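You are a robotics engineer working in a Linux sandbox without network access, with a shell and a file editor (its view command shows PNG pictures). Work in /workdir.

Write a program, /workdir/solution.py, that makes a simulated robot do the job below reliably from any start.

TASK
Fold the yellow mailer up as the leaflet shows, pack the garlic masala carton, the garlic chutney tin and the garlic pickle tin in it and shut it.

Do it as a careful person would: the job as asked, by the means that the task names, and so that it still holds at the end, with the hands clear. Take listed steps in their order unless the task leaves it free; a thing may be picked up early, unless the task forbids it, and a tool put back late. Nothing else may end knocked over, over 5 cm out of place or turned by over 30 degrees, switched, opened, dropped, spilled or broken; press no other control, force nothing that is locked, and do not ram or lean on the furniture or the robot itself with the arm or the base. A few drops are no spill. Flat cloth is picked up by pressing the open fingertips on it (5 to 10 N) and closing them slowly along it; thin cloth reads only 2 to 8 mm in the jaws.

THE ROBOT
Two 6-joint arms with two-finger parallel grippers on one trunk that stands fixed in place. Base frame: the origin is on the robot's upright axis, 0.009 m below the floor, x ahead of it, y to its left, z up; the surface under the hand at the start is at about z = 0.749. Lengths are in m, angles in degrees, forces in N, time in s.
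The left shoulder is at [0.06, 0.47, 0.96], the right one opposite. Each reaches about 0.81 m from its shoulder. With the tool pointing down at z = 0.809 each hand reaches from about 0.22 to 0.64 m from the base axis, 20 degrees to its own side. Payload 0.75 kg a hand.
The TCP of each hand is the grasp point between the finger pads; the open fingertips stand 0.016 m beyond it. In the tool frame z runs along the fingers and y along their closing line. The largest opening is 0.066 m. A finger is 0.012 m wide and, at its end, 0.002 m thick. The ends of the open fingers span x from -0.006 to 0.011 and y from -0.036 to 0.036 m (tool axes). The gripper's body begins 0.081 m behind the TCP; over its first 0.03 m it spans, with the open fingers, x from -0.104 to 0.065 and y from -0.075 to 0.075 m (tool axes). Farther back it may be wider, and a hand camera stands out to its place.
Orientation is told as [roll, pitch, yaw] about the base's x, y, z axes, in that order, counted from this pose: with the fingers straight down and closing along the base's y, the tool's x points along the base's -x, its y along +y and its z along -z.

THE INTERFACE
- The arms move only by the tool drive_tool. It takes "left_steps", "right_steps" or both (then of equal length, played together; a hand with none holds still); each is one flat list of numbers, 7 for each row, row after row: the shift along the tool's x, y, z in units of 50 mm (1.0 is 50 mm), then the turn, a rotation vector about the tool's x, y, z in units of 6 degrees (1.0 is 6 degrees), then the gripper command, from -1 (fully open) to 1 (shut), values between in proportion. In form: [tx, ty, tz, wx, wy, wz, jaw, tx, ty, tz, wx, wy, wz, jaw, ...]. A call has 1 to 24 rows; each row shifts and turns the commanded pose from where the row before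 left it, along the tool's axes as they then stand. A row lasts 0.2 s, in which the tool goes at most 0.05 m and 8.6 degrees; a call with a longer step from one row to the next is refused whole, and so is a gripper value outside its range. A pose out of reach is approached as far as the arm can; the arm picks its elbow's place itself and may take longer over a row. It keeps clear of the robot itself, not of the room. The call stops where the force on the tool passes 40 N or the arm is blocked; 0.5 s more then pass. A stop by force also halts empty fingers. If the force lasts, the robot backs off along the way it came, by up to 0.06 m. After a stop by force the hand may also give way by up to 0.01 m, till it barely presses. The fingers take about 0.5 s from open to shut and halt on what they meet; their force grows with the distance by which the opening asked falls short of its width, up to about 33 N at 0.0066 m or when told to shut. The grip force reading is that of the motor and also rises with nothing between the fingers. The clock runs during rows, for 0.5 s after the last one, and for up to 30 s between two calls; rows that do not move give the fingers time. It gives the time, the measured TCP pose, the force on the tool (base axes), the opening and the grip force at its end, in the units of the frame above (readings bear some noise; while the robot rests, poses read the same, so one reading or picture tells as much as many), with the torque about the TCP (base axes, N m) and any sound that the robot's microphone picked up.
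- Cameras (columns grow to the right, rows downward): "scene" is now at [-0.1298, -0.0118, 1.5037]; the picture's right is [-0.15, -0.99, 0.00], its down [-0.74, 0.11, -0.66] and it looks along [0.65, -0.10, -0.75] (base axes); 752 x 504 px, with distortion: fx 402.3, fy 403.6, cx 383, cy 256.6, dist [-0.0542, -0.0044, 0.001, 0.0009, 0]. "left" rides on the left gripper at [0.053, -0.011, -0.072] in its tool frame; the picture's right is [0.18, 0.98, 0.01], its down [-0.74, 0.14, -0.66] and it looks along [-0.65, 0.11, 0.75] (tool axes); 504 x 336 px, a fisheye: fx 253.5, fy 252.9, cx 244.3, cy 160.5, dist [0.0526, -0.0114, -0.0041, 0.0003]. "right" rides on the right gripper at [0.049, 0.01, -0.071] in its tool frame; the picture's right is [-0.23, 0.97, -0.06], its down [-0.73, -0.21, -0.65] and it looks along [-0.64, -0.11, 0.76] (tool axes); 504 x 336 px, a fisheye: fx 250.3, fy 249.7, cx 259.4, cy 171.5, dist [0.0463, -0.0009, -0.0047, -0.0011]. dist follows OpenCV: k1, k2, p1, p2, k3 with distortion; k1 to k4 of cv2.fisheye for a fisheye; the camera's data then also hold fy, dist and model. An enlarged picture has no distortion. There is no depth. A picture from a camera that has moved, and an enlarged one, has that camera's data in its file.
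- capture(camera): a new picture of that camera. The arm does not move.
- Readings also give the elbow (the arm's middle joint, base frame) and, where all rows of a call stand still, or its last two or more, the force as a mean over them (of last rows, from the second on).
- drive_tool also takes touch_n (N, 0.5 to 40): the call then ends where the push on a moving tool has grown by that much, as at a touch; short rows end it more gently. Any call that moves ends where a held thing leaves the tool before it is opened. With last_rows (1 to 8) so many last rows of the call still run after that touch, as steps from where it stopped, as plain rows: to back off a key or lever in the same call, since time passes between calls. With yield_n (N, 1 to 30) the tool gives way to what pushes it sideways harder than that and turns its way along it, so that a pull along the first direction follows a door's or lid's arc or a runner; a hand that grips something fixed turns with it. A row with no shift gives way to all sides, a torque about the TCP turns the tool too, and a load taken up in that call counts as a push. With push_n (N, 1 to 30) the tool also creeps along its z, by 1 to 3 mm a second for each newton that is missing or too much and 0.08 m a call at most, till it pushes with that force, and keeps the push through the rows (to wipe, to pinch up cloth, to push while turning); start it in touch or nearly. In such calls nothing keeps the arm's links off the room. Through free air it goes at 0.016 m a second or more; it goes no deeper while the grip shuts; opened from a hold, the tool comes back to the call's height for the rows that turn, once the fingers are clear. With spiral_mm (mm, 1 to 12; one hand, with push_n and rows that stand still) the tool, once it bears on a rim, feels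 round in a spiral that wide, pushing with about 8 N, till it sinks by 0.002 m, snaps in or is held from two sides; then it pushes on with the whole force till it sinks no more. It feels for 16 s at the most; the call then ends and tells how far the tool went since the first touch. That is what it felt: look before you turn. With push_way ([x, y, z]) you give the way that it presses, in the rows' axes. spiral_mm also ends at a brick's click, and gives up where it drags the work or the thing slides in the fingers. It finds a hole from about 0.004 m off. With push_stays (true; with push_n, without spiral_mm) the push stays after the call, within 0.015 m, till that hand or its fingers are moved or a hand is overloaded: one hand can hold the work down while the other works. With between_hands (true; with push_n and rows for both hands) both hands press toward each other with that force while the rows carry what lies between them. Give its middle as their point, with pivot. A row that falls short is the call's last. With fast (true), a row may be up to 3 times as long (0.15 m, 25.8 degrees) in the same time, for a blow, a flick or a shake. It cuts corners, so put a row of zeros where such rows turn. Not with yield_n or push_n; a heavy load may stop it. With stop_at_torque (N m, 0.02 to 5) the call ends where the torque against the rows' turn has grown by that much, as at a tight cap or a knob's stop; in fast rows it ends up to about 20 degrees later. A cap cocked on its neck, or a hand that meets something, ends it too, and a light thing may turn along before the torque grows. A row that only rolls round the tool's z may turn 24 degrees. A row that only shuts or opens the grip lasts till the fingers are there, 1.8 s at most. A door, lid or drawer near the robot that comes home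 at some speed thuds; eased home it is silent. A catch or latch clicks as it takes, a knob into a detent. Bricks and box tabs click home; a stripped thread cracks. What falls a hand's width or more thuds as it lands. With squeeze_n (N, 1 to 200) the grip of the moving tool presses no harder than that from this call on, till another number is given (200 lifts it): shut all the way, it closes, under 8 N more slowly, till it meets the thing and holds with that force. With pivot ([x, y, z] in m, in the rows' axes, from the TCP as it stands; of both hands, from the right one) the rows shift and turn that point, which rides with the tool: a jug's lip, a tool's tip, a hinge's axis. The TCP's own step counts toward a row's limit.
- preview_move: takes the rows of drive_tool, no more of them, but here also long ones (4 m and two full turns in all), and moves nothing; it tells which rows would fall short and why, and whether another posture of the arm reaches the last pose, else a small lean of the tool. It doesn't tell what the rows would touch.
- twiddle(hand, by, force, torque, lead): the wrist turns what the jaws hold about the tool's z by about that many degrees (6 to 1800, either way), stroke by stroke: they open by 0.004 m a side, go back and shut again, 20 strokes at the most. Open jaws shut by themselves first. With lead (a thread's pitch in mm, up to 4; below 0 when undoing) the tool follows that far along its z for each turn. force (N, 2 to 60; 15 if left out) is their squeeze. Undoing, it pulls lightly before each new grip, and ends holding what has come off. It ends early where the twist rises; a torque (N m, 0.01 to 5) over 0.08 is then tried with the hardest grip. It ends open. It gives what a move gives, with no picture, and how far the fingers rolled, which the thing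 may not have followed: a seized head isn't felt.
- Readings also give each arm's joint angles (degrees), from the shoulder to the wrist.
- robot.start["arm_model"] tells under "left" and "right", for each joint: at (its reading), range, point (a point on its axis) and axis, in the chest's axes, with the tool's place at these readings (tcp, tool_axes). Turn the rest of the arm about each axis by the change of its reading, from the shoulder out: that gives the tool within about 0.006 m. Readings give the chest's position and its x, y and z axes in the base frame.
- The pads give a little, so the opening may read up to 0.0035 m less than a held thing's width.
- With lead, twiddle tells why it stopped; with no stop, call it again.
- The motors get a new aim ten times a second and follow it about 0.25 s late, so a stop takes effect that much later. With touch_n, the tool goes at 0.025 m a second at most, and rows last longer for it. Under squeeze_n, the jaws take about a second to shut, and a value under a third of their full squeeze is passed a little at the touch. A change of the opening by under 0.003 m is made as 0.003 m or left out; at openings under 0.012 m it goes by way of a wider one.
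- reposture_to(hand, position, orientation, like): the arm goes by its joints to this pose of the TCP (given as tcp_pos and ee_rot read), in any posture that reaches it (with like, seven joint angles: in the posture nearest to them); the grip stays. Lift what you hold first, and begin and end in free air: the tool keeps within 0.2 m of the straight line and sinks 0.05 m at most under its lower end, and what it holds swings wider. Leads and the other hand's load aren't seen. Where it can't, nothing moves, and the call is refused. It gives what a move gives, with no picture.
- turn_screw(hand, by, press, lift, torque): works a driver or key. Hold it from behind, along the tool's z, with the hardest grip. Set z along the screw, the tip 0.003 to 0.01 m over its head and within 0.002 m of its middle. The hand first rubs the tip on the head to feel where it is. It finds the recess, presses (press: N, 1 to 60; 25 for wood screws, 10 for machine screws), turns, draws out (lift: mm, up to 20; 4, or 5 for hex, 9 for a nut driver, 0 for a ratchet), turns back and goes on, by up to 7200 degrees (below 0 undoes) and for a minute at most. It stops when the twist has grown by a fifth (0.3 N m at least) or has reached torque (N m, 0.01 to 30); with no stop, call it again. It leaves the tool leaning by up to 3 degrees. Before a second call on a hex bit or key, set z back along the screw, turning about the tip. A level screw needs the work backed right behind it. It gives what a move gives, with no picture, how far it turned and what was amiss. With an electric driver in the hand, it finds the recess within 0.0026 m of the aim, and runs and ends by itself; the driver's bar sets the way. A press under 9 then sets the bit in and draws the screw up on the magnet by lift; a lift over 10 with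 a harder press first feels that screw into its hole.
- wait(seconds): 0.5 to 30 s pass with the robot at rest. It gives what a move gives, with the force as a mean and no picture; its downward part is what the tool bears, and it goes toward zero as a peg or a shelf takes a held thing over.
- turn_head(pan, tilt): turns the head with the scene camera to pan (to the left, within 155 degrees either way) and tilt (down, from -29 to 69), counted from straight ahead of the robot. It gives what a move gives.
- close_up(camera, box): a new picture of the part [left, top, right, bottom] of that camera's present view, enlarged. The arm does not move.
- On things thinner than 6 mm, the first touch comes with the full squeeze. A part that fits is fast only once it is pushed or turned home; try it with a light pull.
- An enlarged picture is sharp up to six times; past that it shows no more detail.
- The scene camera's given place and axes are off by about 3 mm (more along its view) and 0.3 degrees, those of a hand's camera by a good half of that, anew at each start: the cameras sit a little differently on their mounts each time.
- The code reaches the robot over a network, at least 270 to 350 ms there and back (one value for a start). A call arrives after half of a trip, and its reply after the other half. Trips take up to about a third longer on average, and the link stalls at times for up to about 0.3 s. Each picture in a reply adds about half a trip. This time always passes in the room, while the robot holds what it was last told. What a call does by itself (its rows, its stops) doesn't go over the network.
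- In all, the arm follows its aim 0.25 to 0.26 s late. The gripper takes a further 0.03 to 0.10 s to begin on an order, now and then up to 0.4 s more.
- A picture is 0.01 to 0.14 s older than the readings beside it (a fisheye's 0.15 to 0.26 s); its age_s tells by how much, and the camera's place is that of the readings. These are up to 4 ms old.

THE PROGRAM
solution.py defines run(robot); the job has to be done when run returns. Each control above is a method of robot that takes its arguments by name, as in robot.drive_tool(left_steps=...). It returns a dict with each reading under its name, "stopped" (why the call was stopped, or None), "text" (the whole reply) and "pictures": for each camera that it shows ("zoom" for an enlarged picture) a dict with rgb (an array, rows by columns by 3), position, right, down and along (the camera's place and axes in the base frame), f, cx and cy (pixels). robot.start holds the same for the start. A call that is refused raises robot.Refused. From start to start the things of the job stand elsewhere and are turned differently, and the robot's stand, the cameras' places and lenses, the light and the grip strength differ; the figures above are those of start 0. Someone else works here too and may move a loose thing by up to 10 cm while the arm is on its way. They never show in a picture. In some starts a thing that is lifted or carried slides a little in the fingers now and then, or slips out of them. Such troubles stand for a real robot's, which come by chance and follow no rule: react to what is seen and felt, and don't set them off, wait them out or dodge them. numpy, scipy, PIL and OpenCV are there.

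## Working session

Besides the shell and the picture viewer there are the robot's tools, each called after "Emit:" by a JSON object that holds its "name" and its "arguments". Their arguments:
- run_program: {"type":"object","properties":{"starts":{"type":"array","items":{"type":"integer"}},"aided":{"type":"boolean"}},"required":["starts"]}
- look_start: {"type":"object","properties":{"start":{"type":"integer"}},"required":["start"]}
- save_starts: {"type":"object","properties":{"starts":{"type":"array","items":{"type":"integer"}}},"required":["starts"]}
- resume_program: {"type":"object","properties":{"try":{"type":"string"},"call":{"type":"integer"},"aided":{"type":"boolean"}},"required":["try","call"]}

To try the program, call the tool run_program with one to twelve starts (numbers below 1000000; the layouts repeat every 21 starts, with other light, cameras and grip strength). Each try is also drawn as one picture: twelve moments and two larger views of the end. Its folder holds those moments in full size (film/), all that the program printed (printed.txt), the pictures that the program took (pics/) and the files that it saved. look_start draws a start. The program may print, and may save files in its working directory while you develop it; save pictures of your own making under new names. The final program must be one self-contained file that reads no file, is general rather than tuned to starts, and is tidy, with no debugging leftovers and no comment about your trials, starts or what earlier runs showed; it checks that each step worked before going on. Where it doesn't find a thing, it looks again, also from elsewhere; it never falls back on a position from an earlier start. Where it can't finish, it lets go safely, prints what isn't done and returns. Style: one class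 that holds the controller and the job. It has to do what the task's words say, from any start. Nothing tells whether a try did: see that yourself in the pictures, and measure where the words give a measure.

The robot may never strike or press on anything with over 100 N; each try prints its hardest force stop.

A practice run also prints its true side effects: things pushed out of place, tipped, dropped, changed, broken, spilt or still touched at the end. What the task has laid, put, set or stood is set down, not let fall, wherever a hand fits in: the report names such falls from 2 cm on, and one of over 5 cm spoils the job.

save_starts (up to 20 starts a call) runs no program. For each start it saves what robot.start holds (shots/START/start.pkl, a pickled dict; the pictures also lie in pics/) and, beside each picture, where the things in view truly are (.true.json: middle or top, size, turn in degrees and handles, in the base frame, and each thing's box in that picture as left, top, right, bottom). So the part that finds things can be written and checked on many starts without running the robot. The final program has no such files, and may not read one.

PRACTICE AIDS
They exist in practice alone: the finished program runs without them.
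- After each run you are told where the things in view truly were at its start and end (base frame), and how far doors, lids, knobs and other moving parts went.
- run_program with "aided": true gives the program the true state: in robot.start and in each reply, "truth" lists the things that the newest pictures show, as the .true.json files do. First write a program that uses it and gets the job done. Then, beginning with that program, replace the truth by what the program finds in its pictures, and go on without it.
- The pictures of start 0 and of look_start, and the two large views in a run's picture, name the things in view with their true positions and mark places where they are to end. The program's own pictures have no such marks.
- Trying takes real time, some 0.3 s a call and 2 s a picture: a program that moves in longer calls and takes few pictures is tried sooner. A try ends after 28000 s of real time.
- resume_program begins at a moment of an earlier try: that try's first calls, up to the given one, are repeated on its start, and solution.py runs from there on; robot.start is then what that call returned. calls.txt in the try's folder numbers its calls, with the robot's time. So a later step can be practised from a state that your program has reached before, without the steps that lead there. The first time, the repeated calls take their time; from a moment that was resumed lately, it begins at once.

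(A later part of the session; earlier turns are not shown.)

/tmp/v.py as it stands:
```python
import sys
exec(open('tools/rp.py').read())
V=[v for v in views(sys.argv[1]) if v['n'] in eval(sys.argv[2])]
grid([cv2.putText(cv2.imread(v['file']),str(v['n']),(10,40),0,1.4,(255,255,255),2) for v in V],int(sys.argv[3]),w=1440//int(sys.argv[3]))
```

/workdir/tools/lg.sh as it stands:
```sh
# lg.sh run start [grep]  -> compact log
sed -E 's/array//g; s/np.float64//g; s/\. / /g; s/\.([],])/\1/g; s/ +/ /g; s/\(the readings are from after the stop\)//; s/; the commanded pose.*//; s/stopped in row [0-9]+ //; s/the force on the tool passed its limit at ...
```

Emit:
{"name": "run_program", "arguments": {"starts": [63,64,65,66,67,68,69,70], "aided": true}}

```text
start 63: the program ran to its end; ended at 1491 s after 598 calls; force stops 0; side effects: none; picture: runs/075_start63/film.png
truly, at the start (base frame, m): yellow mailer middle [0.385, -0.125, 0.751], turned -104.0 degrees; garlic masala carton middle [0.431, -0.356, 0.758], turned 136.0 degrees; yellow mailer inside top [0.388, -0.126, 0.752], turned -104.0 degrees; garlic chutney tin middle [0.655, 0.153, 0.759], turned -22.0 degrees; garlic pickle tin middle [0.251, -0.498, 0.761], turned -156.0 degrees; yellow mailer left front ear middle [0.326, 0.017, 0.751], turned to -0.0 degrees (shut 90.0, open 0.0); yellow mailer left outer wall middle [0.417, 0.001, 0.751], turned to 0.0 degrees (shut 90.0, open 0.0); yellow mailer left wall top middle [0.425, 0.035, 0.751], turned to 0.0 degrees (shut 90.0, open 0.0); yellow mailer left inner wall middle [0.434, 0.068, 0.751], turned to 0.0 degrees (shut 90.0, open 0.0); yellow mailer front wall middle [0.295, -0.102, 0.751], turned to 0.0 degrees (shut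 90.0, open 0.0); yellow mailer right inner wall middle [0.335, -0.318, 0.751], turned to 0.0 degrees (shut 90.0, open 0.0); yellow mailer right wall top middle [0.344, -0.284, 0.751], turned to 0.0 degrees (shut 90.0, open 0.0); yellow mailer left back ear middle [0.504, -0.029, 0.751], turned to 0.0 degrees (shut 90.0, open 0.0); yellow mailer right back ear middle [0.443, -0.266, 0.751], turned to 0.0 degrees (shut 90.0, open 0.0); yellow mailer right outer wall middle [0.352, -0.251, 0.751], turned to 0.0 degrees (shut 90.0, open 0.0); yellow mailer back wall middle [0.475, -0.148, 0.751], turned to -0.0 degrees (shut 90.0, open 0.0)
truly, at the end (base frame, m): yellow mailer middle [0.366, 0.0, 0.751], turned -75.0 degrees; garlic masala carton middle [0.359, 0.03, 0.761], turned -165.0 degrees; garlic chutney tin middle [0.35, -0.04, 0.762], turned -87.0 degrees; yellow mailer right wall top middle [0.39, -0.092, 0.814], turned to 89.6 degrees (shut 90.0, open 0.0); yellow mailer right front ear middle [0.356, -0.101, 0.781], turned to 89.5 degrees (shut 90.0, open 0.0); yellow mailer right outer wall middle [0.391, -0.095, 0.782], turned to 89.6 degrees (shut 90.0, open 0.0); yellow mailer right lid wing middle [0.388, -0.084, 0.788], turned to 89.6 degrees (shut 90.0, open 0.0); yellow mailer right inner wall middle [0.389, -0.088, 0.783], turned to 89.7 degrees (shut 90.0, open 0.0); yellow mailer front wall middle [0.306, -0.016, 0.782], turned to 89.2 degrees (shut 90.0, open 0.0); yellow mailer tuck flap middle [0.309, -0.015, 0.781], turned to 88.6 degrees (shut 90.0, open 0.0); yellow mailer lid middle [0.366, 0.0, 0.811], turned to 91.0 degrees (shut 90.0, open 0.0)
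truly, parts that move: yellow mailer left front ear turns from 90 (shut) to 0 (open) degrees: -0 at the start, -18.6 to 136.2 on the way, 89.5 at the end; yellow mailer left outer wall turns from 90 (shut) to 0 (open) degrees: 0 at the start, -2.7 to 90.4 on the way, 89.6 at the end; yellow mailer left wall top turns from 90 (shut) to 0 (open) degrees: 0 at the start, 0 to 98.5 on the way, 91 at the end; yellow mailer left inner wall turns from 90 (shut) to 0 (open) degrees: 0 at the start, -0.2 to 107.9 on the way, 88.3 at the end; yellow mailer front wall turns from 90 (shut) to 0 (open) degrees: 0 at the start, 0 to 143.2 on the way, 89.2 at the end; yellow mailer right inner wall turns from 90 (shut) to 0 (open) degrees: 0 at the start, -0.2 to 109.8 on the way, 89.7 at the end; yellow mailer right wall top turns from 90 (shut) to 0 (open) degrees: 0 at the start, 0 to 98.6 on the way, 89.6 at the end; yellow mailer left back ear turns from 90 (shut) to 0 (open) degrees: 0 at the start, -6 to 135.1 on the way, 89.5 at the end

start 64: the program ran to its end; ended at 1437 s after 592 calls; force stops 0; side effects: none; picture: runs/075_start64/film.png
truly, at the start (base frame, m): yellow mailer middle [0.33, -0.029, 0.733], turned -88.0 degrees; garlic masala carton middle [0.367, -0.367, 0.741], turned 66.0 degrees; yellow mailer inside top [0.334, -0.029, 0.735], turned -88.0 degrees; garlic chutney tin middle [0.464, 0.24, 0.741], turned -104.0 degrees; garlic pickle tin middle [0.583, -0.153, 0.744], turned -82.0 degrees; yellow mailer right wall top middle [0.335, -0.194, 0.733], turned to 0.0 degrees (shut 90.0, open 0.0); yellow mailer right inner wall middle [0.336, -0.228, 0.733], turned to 0.0 degrees (shut 90.0, open 0.0); yellow mailer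 right outer wall middle [0.334, -0.159, 0.733], turned to 0.0 degrees (shut 90.0, open 0.0); yellow mailer left outer wall middle [0.326, 0.101, 0.733], turned to 0.0 degrees (shut 90.0, open 0.0); yellow mailer right back ear middle [0.426, -0.149, 0.733], turned to 0.0 degrees (shut 90.0, open 0.0); yellow mailer left wall top middle [0.325, 0.136, 0.733], turned to 0.0 degrees (shut 90.0, open 0.0); yellow mailer left back ear middle [0.418, 0.096, 0.733], turned to 0.0 degrees (shut 90.0, open 0.0); yellow mailer left inner wall middle [0.324, 0.17, 0.733], turned to 0.0 degrees (shut 90.0, open 0.0); yellow mailer left front ear middle [0.235, 0.091, 0.733], turned to -0.0 degrees (shut 90.0, open 0.0); yellow mailer right front ear middle [0.242, -0.154, 0.733], turned to -0.0 degrees (shut 90.0, open 0.0); yellow mailer back wall middle [0.423, -0.026, 0.733], turned to -0.0 degrees (shut 90.0, open 0.0)
truly, at the end (base frame, m): yellow mailer middle [0.356, 0.002, 0.733], turned -74.0 degrees; garlic masala carton middle [0.346, 0.031, 0.744], turned -162.0 degrees; garlic chutney tin middle [0.34, -0.038, 0.744], turned -176.0 degrees; yellow mailer right wall top middle [0.382, -0.09, 0.796], turned to 89.9 degrees (shut 90.0, open 0.0); yellow mailer right front ear middle [0.349, -0.099, 0.764], turned to 89.5 degrees (shut 90.0, open 0.0); yellow mailer right outer wall middle [0.383, -0.093, 0.765], turned to 89.6 degrees (shut 90.0, open 0.0); yellow mailer right lid wing middle [0.381, -0.082, 0.771], turned to 89.1 degrees (shut 90.0, open 0.0); yellow mailer right inner wall middle [0.381, -0.086, 0.765], turned to 89.4 degrees (shut 90.0, open 0.0); yellow mailer front wall middle [0.297, -0.015, 0.765], turned to 89.2 degrees (shut 90.0, open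 0.0); yellow mailer tuck flap middle [0.299, -0.015, 0.764], turned to 88.6 degrees (shut 90.0, open 0.0); yellow mailer lid middle [0.356, 0.002, 0.794], turned to 91.0 degrees (shut 90.0, open 0.0)
truly, parts that move: yellow mailer right wall top turns from 90 (shut) to 0 (open) degrees: 0 at the start, 0 to 97.9 on the way, 89.9 at the end; yellow mailer right inner wall turns from 90 (shut) to 0 (open) degrees: 0 at the start, 0 to 100.7 on the way, 89.4 at the end; yellow mailer right outer wall turns from 90 (shut) to 0 (open) degrees: 0 at the start, -0.1 to 90.4 on the way, 89.6 at the end; yellow mailer left outer wall turns from 90 (shut) to 0 (open) degrees: 0 at the start, -1.6 to 90.4 on the way, 89.6 at the end; yellow mailer right back ear turns from 90 (shut) to 0 (open) degrees: 0 at the start, -22.7 to 134.3 on the way, 89.5 at the end; yellow mailer left wall top turns from 90 (shut) to 0 (open) degrees: 0 at the start, -0.1 to 97.9 on the way, 90.4 at the end; yellow mailer left back ear turns from 90 (shut) to 0 (open) degrees: 0 at the start, -7.4 to 135.3 on the way, 89.6 at the end; yellow mailer left inner wall turns from 90 (shut) to 0 (open) degrees: 0 at the start, -0.1 to 102 on the way, 89 at the end

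start 65: the program ran to its end; ended at 1490 s after 597 calls; force stops 0; side effects: none; picture: runs/075_start65/film.png
truly, at the start (base frame, m): yellow mailer middle [0.255, 0.016, 0.733], turned -85.0 degrees; garlic masala carton middle [0.487, -0.255, 0.741], turned 176.0 degrees; yellow mailer inside top [0.259, 0.017, 0.734], turned -85.0 degrees; garlic chutney tin middle [0.466, -0.175, 0.741], turned 60.0 degrees; garlic pickle tin middle [0.539, 0.352, 0.744], turned 174.0 degrees; yellow mailer left back ear middle [0.336, 0.146, 0.733], turned to 0.0 degrees (shut 90.0, open 0.0); yellow mailer left lid wing middle [0.43, 0.142, 0.733], turned to 0.0 degrees (shut 90.0, open 0.0); yellow mailer left wall top middle [0.241, 0.181, 0.733], turned to 0.0 degrees (shut 90.0, open 0.0); yellow mailer left outer wall middle [0.244, 0.146, 0.733], turned to 0.0 degrees (shut 90.0, open 0.0); yellow mailer left inner wall middle [0.238, 0.215, 0.733], turned to 0.0 degrees (shut 90.0, open 0.0); yellow mailer right wall top middle [0.269, -0.148, 0.733], turned to 0.0 degrees (shut 90.0, open 0.0); yellow mailer right inner wall middle [0.272, -0.182, 0.733], turned to 0.0 degrees (shut 90.0, open 0.0); yellow mailer right back ear middle [0.356, -0.098, 0.733], turned to 0.0 degrees (shut 90.0, open 0.0); yellow mailer right outer wall middle [0.266, -0.113, 0.733], turned to 0.0 degrees (shut 90.0, open 0.0); yellow mailer back wall middle [0.348, 0.024, 0.733], turned to -0.0 degrees (shut 90.0, open 0.0); yellow mailer lid middle [0.439, 0.032, 0.733], turned to -0.0 degrees (shut 90.0, open 0.0)
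truly, at the end (base frame, m): yellow mailer middle [0.349, 0.0, 0.733], turned -76.0 degrees; garlic pickle tin middle [0.385, -0.025, 0.747], turned 138.0 degrees; yellow mailer right wall top middle [0.373, -0.092, 0.796], turned to 89.2 degrees (shut 90.0, open 0.0); yellow mailer right front ear middle [0.339, -0.1, 0.764], turned to 89.5 degrees (shut 90.0, open 0.0); yellow mailer right outer wall middle [0.373, -0.095, 0.765], turned to 89.6 degrees (shut 90.0, open 0.0); yellow mailer right lid wing middle [0.371, -0.084, 0.77], turned to 89.1 degrees (shut 90.0, open 0.0); yellow mailer right inner wall middle [0.372, -0.088, 0.765], turned to 90.1 degrees (shut 90.0, open 0.0); yellow mailer front wall middle [0.289, -0.015, 0.764], turned to 89.2 degrees (shut 90.0, open 0.0); yellow mailer lid middle [0.35, 0.0, 0.794], turned to 91.0 degrees (shut 90.0, open 0.0); yellow mailer tuck flap middle [0.292, -0.014, 0.763], turned to 88.6 degrees (shut 90.0, open 0.0)
truly, parts that move: yellow mailer left back ear turns from 90 (shut) to 0 (open) degrees: 0 at the start, -22.9 to 134.1 on the way, 89.5 at the end; yellow mailer left lid wing turns from 90 (shut) to 0 (open) degrees: 0 at the start, 0 to 148.7 on the way, 89.1 at the end; yellow mailer left wall top turns from 90 (shut) to 0 (open) degrees: 0 at the start, 0 to 98.4 on the way, 88.9 at the end; yellow mailer left outer wall turns from 90 (shut) to 0 (open) degrees: 0 at the start, -1 to 90.4 on the way, 89.6 at the end; yellow mailer left inner wall turns from 90 (shut) to 0 (open) degrees: 0 at the start, 0 to 99.3 on the way, 90.4 at the end; yellow mailer right wall top turns from 90 (shut) to 0 (open) degrees: 0 at the start, -0.1 to 98.5 on the way, 89.2 at the end; yellow mailer right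 inner wall turns from 90 (shut) to 0 (open) degrees: 0 at the start, -0.1 to 105.8 on the way, 90.1 at the end; yellow mailer right back ear turns from 90 (shut) to 0 (open) degrees: 0 at the start, -14.8 to 134.3 on the way, 89.5 at the end

start 66: the program ran to its end; ended at 1489 s after 619 calls; force stops 0; side effects: none; picture: runs/075_start66/film.png
truly, at the start (base frame, m): yellow mailer middle [0.341, 0.027, 0.741], turned -94.0 degrees; garlic masala carton middle [0.335, 0.349, 0.75], turned -116.0 degrees; yellow mailer inside top [0.345, 0.027, 0.743], turned -94.0 degrees; garlic chutney tin middle [0.393, -0.288, 0.749], turned -113.0 degrees; garlic pickle tin middle [0.505, -0.345, 0.751], turned 167.0 degrees; yellow mailer right inner wall middle [0.328, -0.171, 0.741], turned to 0.0 degrees (shut 90.0, open 0.0); yellow mailer right back ear middle [0.424, -0.101, 0.741], turned to 0.0 degrees (shut 90.0, open 0.0); yellow mailer right wall top middle [0.33, -0.137, 0.741], turned to 0.0 degrees (shut 90.0, open 0.0); yellow mailer front wall middle [0.249, 0.034, 0.741], turned to 0.0 degrees (shut 90.0, open 0.0); yellow mailer right lid wing middle [0.519, -0.096, 0.741], turned to 0.0 degrees (shut 90.0, open 0.0); yellow mailer left front ear middle [0.258, 0.156, 0.741], turned to -0.0 degrees (shut 90.0, open 0.0); yellow mailer right outer wall middle [0.332, -0.102, 0.741], turned to 0.0 degrees (shut 90.0, open 0.0); yellow mailer left outer wall middle [0.35, 0.157, 0.741], turned to 0.0 degrees (shut 90.0, open 0.0); yellow mailer left wall top middle [0.353, 0.192, 0.741], turned to 0.0 degrees (shut 90.0, open 0.0); yellow mailer right front ear middle [0.241, -0.089, 0.741], turned to -0.0 degrees (shut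 90.0, open 0.0); yellow mailer back wall middle [0.434, 0.021, 0.741], turned to -0.0 degrees (shut 90.0, open 0.0)
truly, at the end (base frame, m): yellow mailer middle [0.363, 0.002, 0.741], turned -74.0 degrees; garlic masala carton middle [0.354, 0.037, 0.753], turned -163.0 degrees; garlic chutney tin middle [0.35, -0.032, 0.752], turned 15.0 degrees; garlic pickle tin middle [0.402, -0.019, 0.754], turned -111.0 degrees; yellow mailer right wall top middle [0.39, -0.089, 0.804], turned to 89.2 degrees (shut 90.0, open 0.0); yellow mailer right front ear middle [0.357, -0.099, 0.772], turned to 89.5 degrees (shut 90.0, open 0.0); yellow mailer right outer wall middle [0.391, -0.092, 0.773], turned to 89.6 degrees (shut 90.0, open 0.0); yellow mailer right lid wing middle [0.388, -0.081, 0.779], turned to 89.5 degrees (shut 90.0, open 0.0); yellow mailer right inner wall middle [0.389, -0.085, 0.773], turned to 90.1 degrees (shut 90.0, open 0.0); yellow mailer right back ear middle [0.422, -0.079, 0.771], turned to 89.6 degrees (shut 90.0, open 0.0); yellow mailer front wall middle [0.304, -0.015, 0.773], turned to 89.2 degrees (shut 90.0, open 0.0); yellow mailer tuck flap middle [0.307, -0.014, 0.772], turned to 88.6 degrees (shut 90.0, open 0.0); yellow mailer lid middle [0.363, 0.003, 0.802], turned to 91.0 degrees (shut 90.0, open 0.0)
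truly, parts that move: yellow mailer right inner wall turns from 90 (shut) to 0 (open) degrees: 0 at the start, 0 to 104.6 on the way, 90.1 at the end; yellow mailer right back ear turns from 90 (shut) to 0 (open) degrees: 0 at the start, -7 to 134.6 on the way, 89.6 at the end; yellow mailer right wall top turns from 90 (shut) to 0 (open) degrees: 0 at the start, 0 to 98.5 on the way, 89.2 at the end; yellow mailer front wall turns from 90 (shut) to 0 (open) degrees: 0 at the start, 0 to 143.4 on the way, 89.2 at the end; yellow mailer right lid wing turns from 90 (shut) to 0 (open) degrees: 0 at the start, -0.8 to 149.6 on the way, 89.5 at the end; yellow mailer left front ear turns from 90 (shut) to 0 (open) degrees: -0 at the start, -15 to 136.2 on the way, 89.5 at the end; yellow mailer right outer wall turns from 90 (shut) to 0 (open) degrees: 0 at the start, -1.6 to 90.4 on the way, 89.6 at the end; yellow mailer left outer wall turns from 90 (shut) to 0 (open) degrees: 0 at the start, -0.8 to 90.4 on the way, 89.6 at the end

start 67: the program ran to its end; ended at 1482 s after 603 calls; force stops 0; side effects: none; picture: runs/075_start67/film.png
truly, at the start (base frame, m): yellow mailer middle [0.305, 0.143, 0.736], turned -79.0 degrees; garlic masala carton middle [0.401, -0.194, 0.744], turned -89.0 degrees; yellow mailer inside top [0.308, 0.144, 0.737], turned -79.0 degrees; garlic chutney tin middle [0.572, -0.171, 0.745], turned 99.0 degrees; garlic pickle tin middle [0.368, 0.451, 0.747], turned -88.0 degrees; yellow mailer right inner wall middle [0.344, -0.053, 0.736], turned to 0.0 degrees (shut 90.0, open 0.0); yellow mailer right wall top middle [0.337, -0.019, 0.736], turned to 0.0 degrees (shut 90.0, open 0.0); yellow mailer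 right outer wall middle [0.33, 0.015, 0.736], turned to 0.0 degrees (shut 90.0, open 0.0); yellow mailer right front ear middle [0.239, 0.005, 0.736], turned to -0.0 degrees (shut 90.0, open 0.0); yellow mailer right back ear middle [0.418, 0.041, 0.736], turned to 0.0 degrees (shut 90.0, open 0.0); yellow mailer left back ear middle [0.37, 0.281, 0.736], turned to 0.0 degrees (shut 90.0, open 0.0); yellow mailer left outer wall middle [0.279, 0.27, 0.736], turned to 0.0 degrees (shut 90.0, open 0.0); yellow mailer back wall middle [0.396, 0.161, 0.736], turned to -0.0 degrees (shut 90.0, open 0.0); yellow mailer left wall top middle [0.272, 0.304, 0.736], turned to 0.0 degrees (shut 90.0, open 0.0); yellow mailer left lid wing middle [0.465, 0.287, 0.736], turned to 0.0 degrees (shut 90.0, open 0.0); yellow mailer right lid wing middle [0.508, 0.071, 0.736], turned to 0.0 degrees (shut 90.0, open 0.0)
truly, at the end (base frame, m): yellow mailer middle [0.353, 0.006, 0.736], turned -76.0 degrees; garlic pickle tin middle [0.393, -0.017, 0.75], turned -137.0 degrees; yellow mailer right wall top middle [0.377, -0.086, 0.799], turned to 89.7 degrees (shut 90.0, open 0.0); yellow mailer right front ear middle [0.343, -0.094, 0.766], turned to 89.5 degrees (shut 90.0, open 0.0); yellow mailer right outer wall middle [0.377, -0.089, 0.768], turned to 89.6 degrees (shut 90.0, open 0.0); yellow mailer right lid wing middle [0.375, -0.078, 0.773], turned to 89.1 degrees (shut 90.0, open 0.0); yellow mailer right inner wall middle [0.376, -0.082, 0.768], turned to 89.7 degrees (shut 90.0, open 0.0); yellow mailer front wall middle [0.293, -0.009, 0.767], turned to 89.4 degrees (shut 90.0, open 0.0); yellow mailer tuck flap middle [0.296, -0.008, 0.766], turned to 88.4 degrees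 (shut 90.0, open 0.0); yellow mailer lid middle [0.353, 0.006, 0.797], turned to 91.2 degrees (shut 90.0, open 0.0)
truly, parts that move: yellow mailer right inner wall turns from 90 (shut) to 0 (open) degrees: 0 at the start, -0.1 to 102.2 on the way, 89.7 at the end; yellow mailer right wall top turns from 90 (shut) to 0 (open) degrees: 0 at the start, -0.2 to 99.4 on the way, 89.7 at the end; yellow mailer right outer wall turns from 90 (shut) to 0 (open) degrees: 0 at the start, -0.6 to 90.4 on the way, 89.6 at the end; yellow mailer right front ear turns from 90 (shut) to 0 (open) degrees: -0 at the start, -21.5 to 135 on the way, 89.5 at the end; yellow mailer right back ear turns from 90 (shut) to 0 (open) degrees: 0 at the start, -2.1 to 135.9 on the way, 89.5 at the end; yellow mailer left back ear turns from 90 (shut) to 0 (open) degrees: 0 at the start, -21.7 to 133.5 on the way, 89.5 at the end; yellow mailer left outer wall turns from 90 (shut) to 0 (open) degrees: 0 at the start, -0.8 to 90.4 on the way, 89.6 at the end; yellow mailer back wall turns from 90 (shut) to 0 (open) degrees: -0 at the start, -0 to 142.1 on the way, 91 at the end

start 68: the program ran to its end; ended at 1444 s after 602 calls; force stops 0; side effects: none; picture: runs/075_start68/film.png
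truly, at the start (base frame, m): yellow mailer middle [0.316, -0.104, 0.733], turned -108.0 degrees; garlic masala carton middle [0.422, -0.447, 0.741], turned -122.0 degrees; yellow mailer inside top [0.32, -0.105, 0.734], turned -108.0 degrees; garlic chutney tin middle [0.625, 0.207, 0.742], turned -135.0 degrees; garlic pickle tin middle [0.241, -0.396, 0.743], turned 140.0 degrees; yellow mailer left front ear middle [0.267, 0.041, 0.733], turned to -0.0 degrees (shut 90.0, open 0.0); yellow mailer left outer wall middle [0.356, 0.02, 0.733], turned to 0.0 degrees (shut 90.0, open 0.0); yellow mailer front wall middle [0.228, -0.075, 0.733], turned to 0.0 degrees (shut 90.0, open 0.0); yellow mailer left wall top middle [0.367, 0.053, 0.733], turned to 0.0 degrees (shut 90.0, open 0.0); yellow mailer left inner wall middle [0.378, 0.086, 0.733], turned to 0.0 degrees (shut 90.0, open 0.0); yellow mailer left back ear middle [0.441, -0.015, 0.733], turned to 0.0 degrees (shut 90.0, open 0.0); yellow mailer back wall middle [0.405, -0.132, 0.733], turned to -0.0 degrees (shut 90.0, open 0.0); yellow mailer right front ear middle [0.192, -0.192, 0.733], turned to -0.0 degrees (shut 90.0, open 0.0); yellow mailer right outer wall middle [0.276, -0.227, 0.733], turned to 0.0 degrees (shut 90.0, open 0.0); yellow mailer left lid wing middle [0.527, -0.055, 0.733], turned to 0.0 degrees (shut 90.0, open 0.0); yellow mailer right back ear middle [0.366, -0.248, 0.733], turned to 0.0 degrees (shut 90.0, open 0.0)
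truly, at the end (base frame, m): yellow mailer middle [0.356, -0.009, 0.733], turned -76.0 degrees; garlic masala carton middle [0.348, 0.022, 0.744], turned 15.0 degrees; garlic chutney tin middle [0.337, -0.045, 0.745], turned 147.0 degrees; yellow mailer right wall top middle [0.378, -0.101, 0.796], turned to 88.0 degrees (shut 90.0, open 0.0); yellow mailer right front ear middle [0.345, -0.109, 0.763], turned to 89.5 degrees (shut 90.0, open 0.0); yellow mailer right outer wall middle [0.379, -0.104, 0.765], turned to 89.6 degrees (shut 90.0, open 0.0); yellow mailer right lid wing middle [0.377, -0.093, 0.77], turned to 89.4 degrees (shut 90.0, open 0.0); yellow mailer right inner wall middle [0.378, -0.097, 0.765], turned to 91.3 degrees (shut 90.0, open 0.0); yellow mailer front wall middle [0.296, -0.023, 0.764], turned to 89.4 degrees (shut 90.0, open 0.0); yellow mailer tuck flap middle [0.299, -0.023, 0.763], turned to 88.4 degrees (shut 90.0, open 0.0); yellow mailer lid middle [0.356, -0.008, 0.794], turned to 91.2 degrees (shut 90.0, open 0.0)
truly, parts that move: yellow mailer left front ear turns from 90 (shut) to 0 (open) degrees: -0 at the start, -23.7 to 135.7 on the way, 89.5 at the end; yellow mailer left outer wall turns from 90 (shut) to 0 (open) degrees: 0 at the start, -0.3 to 90.4 on the way, 89.6 at the end; yellow mailer front wall turns from 90 (shut) to 0 (open) degrees: 0 at the start, 0 to 143.3 on the way, 89.4 at the end; yellow mailer left wall top turns from 90 (shut) to 0 (open) degrees: 0 at the start, 0 to 98 on the way, 91.7 at the end; yellow mailer left inner wall turns from 90 (shut) to 0 (open) degrees: 0 at the start, -0.1 to 104.7 on the way, 87.7 at the end; yellow mailer left back ear turns from 90 (shut) to 0 (open)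 degrees: 0 at the start, -6.7 to 135.1 on the way, 89.5 at the end; yellow mailer back wall turns from 90 (shut) to 0 (open) degrees: -0 at the start, -0 to 143.7 on the way, 91 at the end; yellow mailer right front ear turns from 90 (shut) to 0 (open) degrees: -0 at the start, -14.8 to 135.7 on the way, 89.5 at the end

start 69: the program ran to its end; ended at 1467 s after 605 calls; force stops 0; side effects: none; picture: runs/075_start69/film.png
truly, at the start (base frame, m): yellow mailer middle [0.349, 0.083, 0.739], turned -82.0 degrees; garlic masala carton middle [0.6, -0.141, 0.748], turned -141.0 degrees; yellow mailer inside top [0.353, 0.084, 0.74], turned -82.0 degrees; garlic chutney tin middle [0.398, 0.481, 0.747], turned -89.0 degrees; garlic pickle tin middle [0.503, -0.187, 0.749], turned 155.0 degrees; yellow mailer left inner wall middle [0.322, 0.28, 0.739], turned to 0.0 degrees (shut 90.0, open 0.0); yellow mailer left back ear middle [0.423, 0.217, 0.739], turned to 0.0 degrees (shut 90.0, open 0.0); yellow mailer left wall top middle [0.326, 0.246, 0.739], turned to 0.0 degrees (shut 90.0, open 0.0); yellow mailer right wall top middle [0.372, -0.08, 0.739], turned to 0.0 degrees (shut 90.0, open 0.0); yellow mailer right inner wall middle [0.377, -0.114, 0.739], turned to 0.0 degrees (shut 90.0, open 0.0); yellow mailer left outer wall middle [0.331, 0.212, 0.739], turned to 0.0 degrees (shut 90.0, open 0.0); yellow mailer right outer wall middle [0.367, -0.046, 0.739], turned to 0.0 degrees (shut 90.0, open 0.0); yellow mailer right front ear middle [0.275, -0.051, 0.739], turned to -0.0 degrees (shut 90.0, open 0.0); yellow mailer left lid wing middle [0.518, 0.218, 0.739], turned to 0.0 degrees (shut 90.0, open 0.0); yellow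 mailer right back ear middle [0.457, -0.026, 0.739], turned to 0.0 degrees (shut 90.0, open 0.0); yellow mailer left front ear middle [0.241, 0.192, 0.739], turned to -0.0 degrees (shut 90.0, open 0.0)
truly, at the end (base frame, m): yellow mailer middle [0.361, 0.005, 0.739], turned -74.0 degrees; garlic masala carton middle [0.353, 0.035, 0.751], turned -163.0 degrees; garlic chutney tin middle [0.342, -0.031, 0.75], turned 178.0 degrees; yellow mailer right wall top middle [0.388, -0.086, 0.802], turned to 87.9 degrees (shut 90.0, open 0.0); yellow mailer right front ear middle [0.355, -0.096, 0.769], turned to 89.5 degrees (shut 90.0, open 0.0); yellow mailer right outer wall middle [0.389, -0.09, 0.77], turned to 89.6 degrees (shut 90.0, open 0.0); yellow mailer right lid wing middle [0.386, -0.079, 0.776], turned to 89.6 degrees (shut 90.0, open 0.0); yellow mailer right inner wall middle [0.387, -0.083, 0.771], turned to 91.4 degrees (shut 90.0, open 0.0); yellow mailer right back ear middle [0.42, -0.077, 0.768], turned to 89.6 degrees (shut 90.0, open 0.0); yellow mailer front wall middle [0.302, -0.012, 0.77], turned to 89.2 degrees (shut 90.0, open 0.0); yellow mailer tuck flap middle [0.305, -0.012, 0.769], turned to 88.6 degrees (shut 90.0, open 0.0); yellow mailer lid middle [0.361, 0.005, 0.799], turned to 91.0 degrees (shut 90.0, open 0.0)
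truly, parts that move: yellow mailer left inner wall turns from 90 (shut) to 0 (open) degrees: 0 at the start, 0 to 107.2 on the way, 88.8 at the end; yellow mailer left back ear turns from 90 (shut) to 0 (open) degrees: 0 at the start, -21.8 to 134.9 on the way, 89.5 at the end; yellow mailer left wall top turns from 90 (shut) to 0 (open) degrees: 0 at the start, 0 to 99.3 on the way, 90.5 at the end; yellow mailer right wall top turns from 90 (shut) to 0 (open) degrees: 0 at the start, 0 to 98.3 on the way, 87.9 at the end; yellow mailer right inner wall turns from 90 (shut) to 0 (open) degrees: 0 at the start, -0.2 to 108.2 on the way, 91.4 at the end; yellow mailer left outer wall turns from 90 (shut) to 0 (open) degrees: 0 at the start, -2.2 to 90.4 on the way, 89.6 at the end; yellow mailer right outer wall turns from 90 (shut) to 0 (open) degrees: 0 at the start, -3.1 to 90.4 on the way, 89.6 at the end; yellow mailer right front ear turns from 90 (shut) to 0 (open) degrees: -0 at the start, -23.2 to 135.2 on the way, 89.5 at the end

start 70: the program ran to its end; ended at 3226 s after 1051 calls; force stops 0; side effects: none; picture: runs/075_start70/film.png
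truly, at the start (base frame, m): yellow mailer middle [0.293, 0.086, 0.745], turned -92.0 degrees; garlic masala carton middle [0.432, -0.348, 0.753], turned -95.0 degrees; yellow mailer inside top [0.297, 0.086, 0.746], turned -92.0 degrees; garlic chutney tin middle [0.511, -0.147, 0.754], turned -148.0 degrees; garlic pickle tin middle [0.346, 0.41, 0.756], turned 104.0 degrees; yellow mailer right inner wall middle [0.285, -0.113, 0.745], turned to 0.0 degrees (shut 90.0, open 0.0); yellow mailer right wall top middle [0.286, -0.078, 0.745], turned to 0.0 degrees (shut 90.0, open 0.0); yellow mailer right outer wall middle [0.288, -0.044, 0.745], turned to 0.0 degrees (shut 90.0, open 0.0); yellow mailer right back ear middle [0.38, -0.04, 0.745], turned to 0.0 degrees (shut 90.0, open 0.0); yellow mailer left outer wall middle [0.299, 0.216, 0.745], turned to 0.0 degrees (shut 90.0, open 0.0); yellow mailer right front ear middle [0.197, -0.032, 0.745], turned to -0.0 degrees (shut 90.0, open 0.0); yellow mailer left wall top middle [0.3, 0.251, 0.745], turned to 0.0 degrees (shut 90.0, open 0.0); yellow mailer right lid wing middle [0.474, -0.032, 0.745], turned to 0.0 degrees (shut 90.0, open 0.0); yellow mailer left back ear middle [0.39, 0.205, 0.745], turned to 0.0 degrees (shut 90.0, open 0.0); yellow mailer left front ear middle [0.207, 0.212, 0.745], turned to -0.0 degrees (shut 90.0, open 0.0); yellow mailer left inner wall middle [0.302, 0.285, 0.745], turned to 0.0 degrees (shut 90.0, open 0.0)
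truly, at the end (base frame, m): yellow mailer middle [0.462, 0.073, 0.745], turned -49.0 degrees; garlic masala carton middle [0.449, 0.101, 0.756], turned 32.0 degrees; yellow mailer inside top [0.465, 0.076, 0.746], turned -49.0 degrees; garlic chutney tin middle [0.47, 0.015, 0.757], turned -24.0 degrees; garlic pickle tin middle [0.515, 0.053, 0.759], turned 109.0 degrees
truly, parts that move: yellow mailer right inner wall turns from 90 (shut) to 0 (open) degrees: 0 at the start, -0.1 to 106 on the way, 90.2 at the end; yellow mailer right wall top turns from 90 (shut) to 0 (open) degrees: 0 at the start, 0 to 97.3 on the way, 89.2 at the end; yellow mailer right outer wall turns from 90 (shut) to 0 (open) degrees: 0 at the start, -0.2 to 90.4 on the way, 89.6 at the end; yellow mailer right back ear turns from 90 (shut) to 0 (open) degrees: 0 at the start, -8 to 134.5 on the way, 89.5 at the end; yellow mailer left outer wall turns from 90 (shut) to 0 (open) degrees: 0 at the start, -1.7 to 90.4 on the way, 89.6 at the end; yellow mailer right front ear turns from 90 (shut) to 0 (open) degrees: -0 at the start, -23.2 to 135.3 on the way, 89.5 at the end; yellow mailer left wall top turns from 90 (shut) to 0 (open) degrees: 0 at the start, 0 to 97.3 on the way, 90.2 at the end; yellow mailer right lid wing turns from 90 (shut) to 0 (open) degrees: 0 at the start, -0.7 to 148 on the way, 88.5 at the end
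Trouble with 16: the lid does not stay shut.
Trouble with 16: the lid does not stay shut.
Trouble with 16: the lid does not stay shut.
Trouble with 16: the lid does not stay shut.
Trouble with 16: the lid does not stay shut.
Not done: 16.
```

```bash
cd /workdir && export OMP_NUM_THREADS=1; W=170 bash tools/lg.sh 075 70 'fold_wing|fold_flap|shut_lid' | sed -E 's/shut_lid:[0-9]+\.//; s/ Lbe.*//' | head -30
```

```text
476 1092s look fold_wing:1.relocate:7.grab_wall:10 True met0.68 M[337.5 -3.2 742.4 -0.7] err[5.5 -5.2 -2.6 0.3] b90 f89
481 1099s look fold_wing:1.relocate:7.grab_wall:7 True met0.71 M[337.5 -3.1 742.4 -0.6] err[5.5 -5.1 -2.6 0.4] b90 f89
486 1108s look fold_wing:1.relocate:17 True met0.69 M[354.3 3.7 742.4 0.7] err[4.3 -5.3 -2.6 0.7] b90 f89
488 1110s look fold_wing:2.grab_wall:10 True met0.67 M[354.6 3.6 742.4 0.7] err[4.6 -5.4 -2.6 0.7] b91 f89
493 1117s look fold_wing:2.grab_wall:7 True met0.72 M[355.1 5.8 742.4 0.5] err[5.1 -5.2 -2.6 0.5] b90 f89
501 1138s > fold_wing:5.turn:13 l w2.7 off[-1.3 -1.9 1 ] F17 TRUE[350 11 745 0 0] b89.4 f89.3 l-3.8 k-27.1 Lw148.7 Ro89.6 Lt89.3 Rt89.6 Li90.1 Ri90.9
507 1173s look fold_wing:8 True met0.67 M[354.5 5.8 742.4 0.7] err[4.5 -5.2 -2.6 0.7] b90 f90 k-12 Lw89
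512 1181s look fold_wing:1.relocate:7.grab_wall:10 True met0.66 M[353.9 7.6 742.4 1.1] err[3.9 -5.4 -2.6 0.1] b90 f90 k-11(-13) Lw89
517 1188s look fold_wing:1.relocate:7.grab_wall:7 True met0.78 M[354.7 9.6 742.4 1.1] err[4.7 -5.4 -2.6 0.1] b90 f89 k-11 Lw89
522 1197s look fold_wing:1.relocate:17 True met0.74 M[356.3 0.3 742.4 13.8] err[4.3 -5.7 -2.6 -0.2] b90 f90 k-10(-13) Lw89
525 1205s look fold_wing:2.grab_wall:10 True met0.68 M[357.1 0.6 742.4 13.9] err[5.1 -5.4 -2.6 -0.1] b91 f89 l-3(-1) k-10 Lw89
530 1212s look fold_wing:2.grab_wall:7 True met0.73 M[357.2 0.8 742.4 13.9] err[5.2 -5.2 -2.6 -0.1] b91 f89 l-3(-1) k-10 Lw89
539 1237s > fold_wing:5.turn:13 r w3.2 off[-0.5 -1.8 -1.5] F15 TRUE[350 5 745 13 0] b89.6 f89.2 l-7.1 k-24.9 Lw89.1 Rw146.7
545 1273s look fold_wing:8 True met0.75 M[354.5 0.4 742.4 13.6] err[4.5 -4.6 -2.6 0.6] b90 f90 l-3(-1) k-13 Lw90 Rw88
546 1273s look fold_flap:2.grab_wall:7 True met0.73 M[354.5 0.3 742.4 13.7] err[4.5 -4.7 -2.6 0.7] b90 f90 l-3(-1) k-14 Lw90 Rw88
555 1296s > fold_flap:4.turn:13 r w1.9 off[-1.1 -0.4 0.6] F11 TRUE[352 7 745 15 0] b89.1 f89.4 l3.1 k88.6 Lw89.1 Rw88.5
561 1329s look fold_flap:7 True met0.69 M[356.4 1.9 742.4 15.4] err[4.4 -5.1 -2.6 0.4] b92(89) f89 k52 Lw90 Rw89
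567 1348s > tuck_flap:13.cup:1 r w49.1 off[0.4 -4.1 0.7] F16 TRUE[352 7 745 15 0] b89.5 f89.4 l5.1 k130.4 Lw89.1 Rw88.5
573 1365s > tuck_flap:16.cup:1 r w59.7 off[9.9 -4.4 16.1] F18 TRUE[351 7 752 15 7] b87.4 f89.4 l64.7 k57.3 Lw89.1 Rw88.5
574 !! tuck_flap:17 (right hand): the held thing left the tool
576 1370s > tuck_flap:17 r w58.6 off[-0.6 -1.3 -4.1] F10 TRUE[371 13 745 15 0] b91.2 f89.3 l81.1 k-29.6 Lw89.1 Rw88.8
586 1425s look lid_is_shut:2 False met0.55 M[375.8 5.2 742.4 15.4] err[4.8 -7.8 -2.6 0.4] b92 f89 l58 k53(-7!!) Lw87(89) Rw89
597 1452s > tuck_flap:13.cup:1 r w51.3 off[-5.6 1.2 -4.5] F11 TRUE[377 15 745 17 0] b90.2 f89.3 l64.3 k-6.9 Lw89.1 Rw88.5
600 1461s > tuck_flap:16.cup:1 r w45.4 off[-0.2 -1.8 -2.1] F6 TRUE[377 15 745 17 0] b90.5 f89.4 l72.6 k-5.6 Lw89.1 Rw88.6
602 1465s > tuck_flap:17 r w60.8 off[0.7 -0.9 -2.2] F11 TRUE[377 15 745 17 0] b91.0 f89.4 l78.7 k-41.6 Lw89.1 Rw88.8
612 1520s look lid_is_shut:2 True met0.60 M[383.6 9.4 742.4 17.3] err[4.6 -6.6 -2.6 0.3] b92 f89 l57 k103(-7!!) Lw87(89) Rw90
622 1546s > tuck_flap:13.cup:1 r w52.1 off[-5.3 0.5 -5.4] F11 TRUE[385 19 745 19 0] b90.4 f89.3 l64.7 k-6.9 Lw89.1 Rw88.5
625 1555s > tuck_flap:16.cup:1 r w43.2 off[-0.4 -2.4 -2.7] F6 TRUE[386 19 745 19 0] b90.6 f89.3 l73.5 k-6.2 Lw89.1 Rw88.6
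627 1559s > tuck_flap:17 r w61.0 off[0 -1.6 -3.4] F13 TRUE[385 19 745 19 0] b91.1 f89.4 l79.6 k-42.1 Lw89.1 Rw88.8
633 1614s look lid_is_shut:2 True met0.61 M[391.3 12.7 742.4 19.3] err[5.3 -7.3 -2.6 0.3] b92 f89 l56 k99(-7!!) Lw87(89) Rw91(88)
```

```bash
cd /workdir && export OMP_NUM_THREADS=1; for s in 63 64 65 66 67 68 69; do W=170 bash tools/lg.sh 075 $s 'tuck_flap:1[36].cup:1 r|look fold_flap:7' | sed -E 's/shut_lid:[0-9]+\.//; s/ Lbe.*//; s/.*err\[[^]]*\]//; s/^[0-9]+ [0-9]+s > tuck_flap//; s/ Lw[0-9.]+\.[0-9] .*//' | tr '\n' ' '; echo; done; python /tmp/v.py 075_start70 "[567,573,576]" 3
```

```text
 b94(90) f90 l-3(2) k53 Lw92(90) Rw90 :13.cup:1 r w49.1 off[2.8 -5 1.7] F15 TRUE[369 1 751 15 0] b89.7 f89.5 l3.9 k128.9 :16.cup:1 r w43.9 off[1.9 1.8 -0.2] F5 TRUE[368 2 751 15 0] b91.2 f89.4 l67.6 k113.6 
 b93(90) f90 k54 Lw92(89) Rw89 :13.cup:1 r w49.0 off[2.6 -4.1 2.9] F14 TRUE[358 5 733 16 0] b89.6 f89.3 l5.1 k129.0 :16.cup:1 r w44.5 off[0.5 -1.8 -0.4] F6 TRUE[358 5 733 16 0] b91.2 f89.4 l68.7 k111.1 
 b93(90) f89 k52 Lw92(89) Rw89 :13.cup:1 r w49.2 off[0.1 -4.1 -0.6] F12 TRUE[354 3 733 15 0] b89.7 f89.4 l4.9 k130.4 :16.cup:1 r w44.4 off[-0.1 -4.6 -3.9] F5 TRUE[350 1 733 14 0] b91.2 f89.4 l69.8 k116.7 
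 b91(89) f90 k54 Lw93(88) Rw90 :13.cup:1 r w47.2 off[4.1 -5 2.9] F16 TRUE[366 6 741 17 0] b89.2 f89.4 l4.7 k129.5 :16.cup:1 r w44.3 off[2.8 -2.5 -0.8] F4 TRUE[366 5 741 17 0] b91.2 f89.4 l68.3 k114.2 
 b93(90) f89 k54 Lw88 Rw89 :13.cup:1 r w49.2 off[0 -3.8 2.6] F15 TRUE[356 6 736 15 0] b89.6 f89.2 l5.3 k128.9 :16.cup:1 r w44.6 off[-1.3 -3.6 -3.3] F6 TRUE[353 6 736 14 0] b91.2 f89.3 l71.0 k111.8 
 b93(90) f90 k53 Lw91(89) Rw90 :13.cup:1 r w49.0 off[0.7 -4.9 -1.8] F13 TRUE[365 -5 733 15 0] b89.6 f89.4 l4.3 k131.1 :16.cup:1 r w44.9 off[-1.1 -2.3 -4.5] F4 TRUE[359 -6 733 14 0] b91.2 f89.4 l70.1 k118.8 
 b92(89) f89 k54 Lw91(89) Rw90 :13.cup:1 r w47.0 off[-1.7 -2.6 -0.7] F16 TRUE[361 5 739 16 0] b89.4 f89.4 l4.3 k129.2 :16.cup:1 r w44.0 off[-3.1 -0.7 -0.6] F5 TRUE[361 5 739 16 0] b91.2 f89.4 l70.2 k106.3 
```

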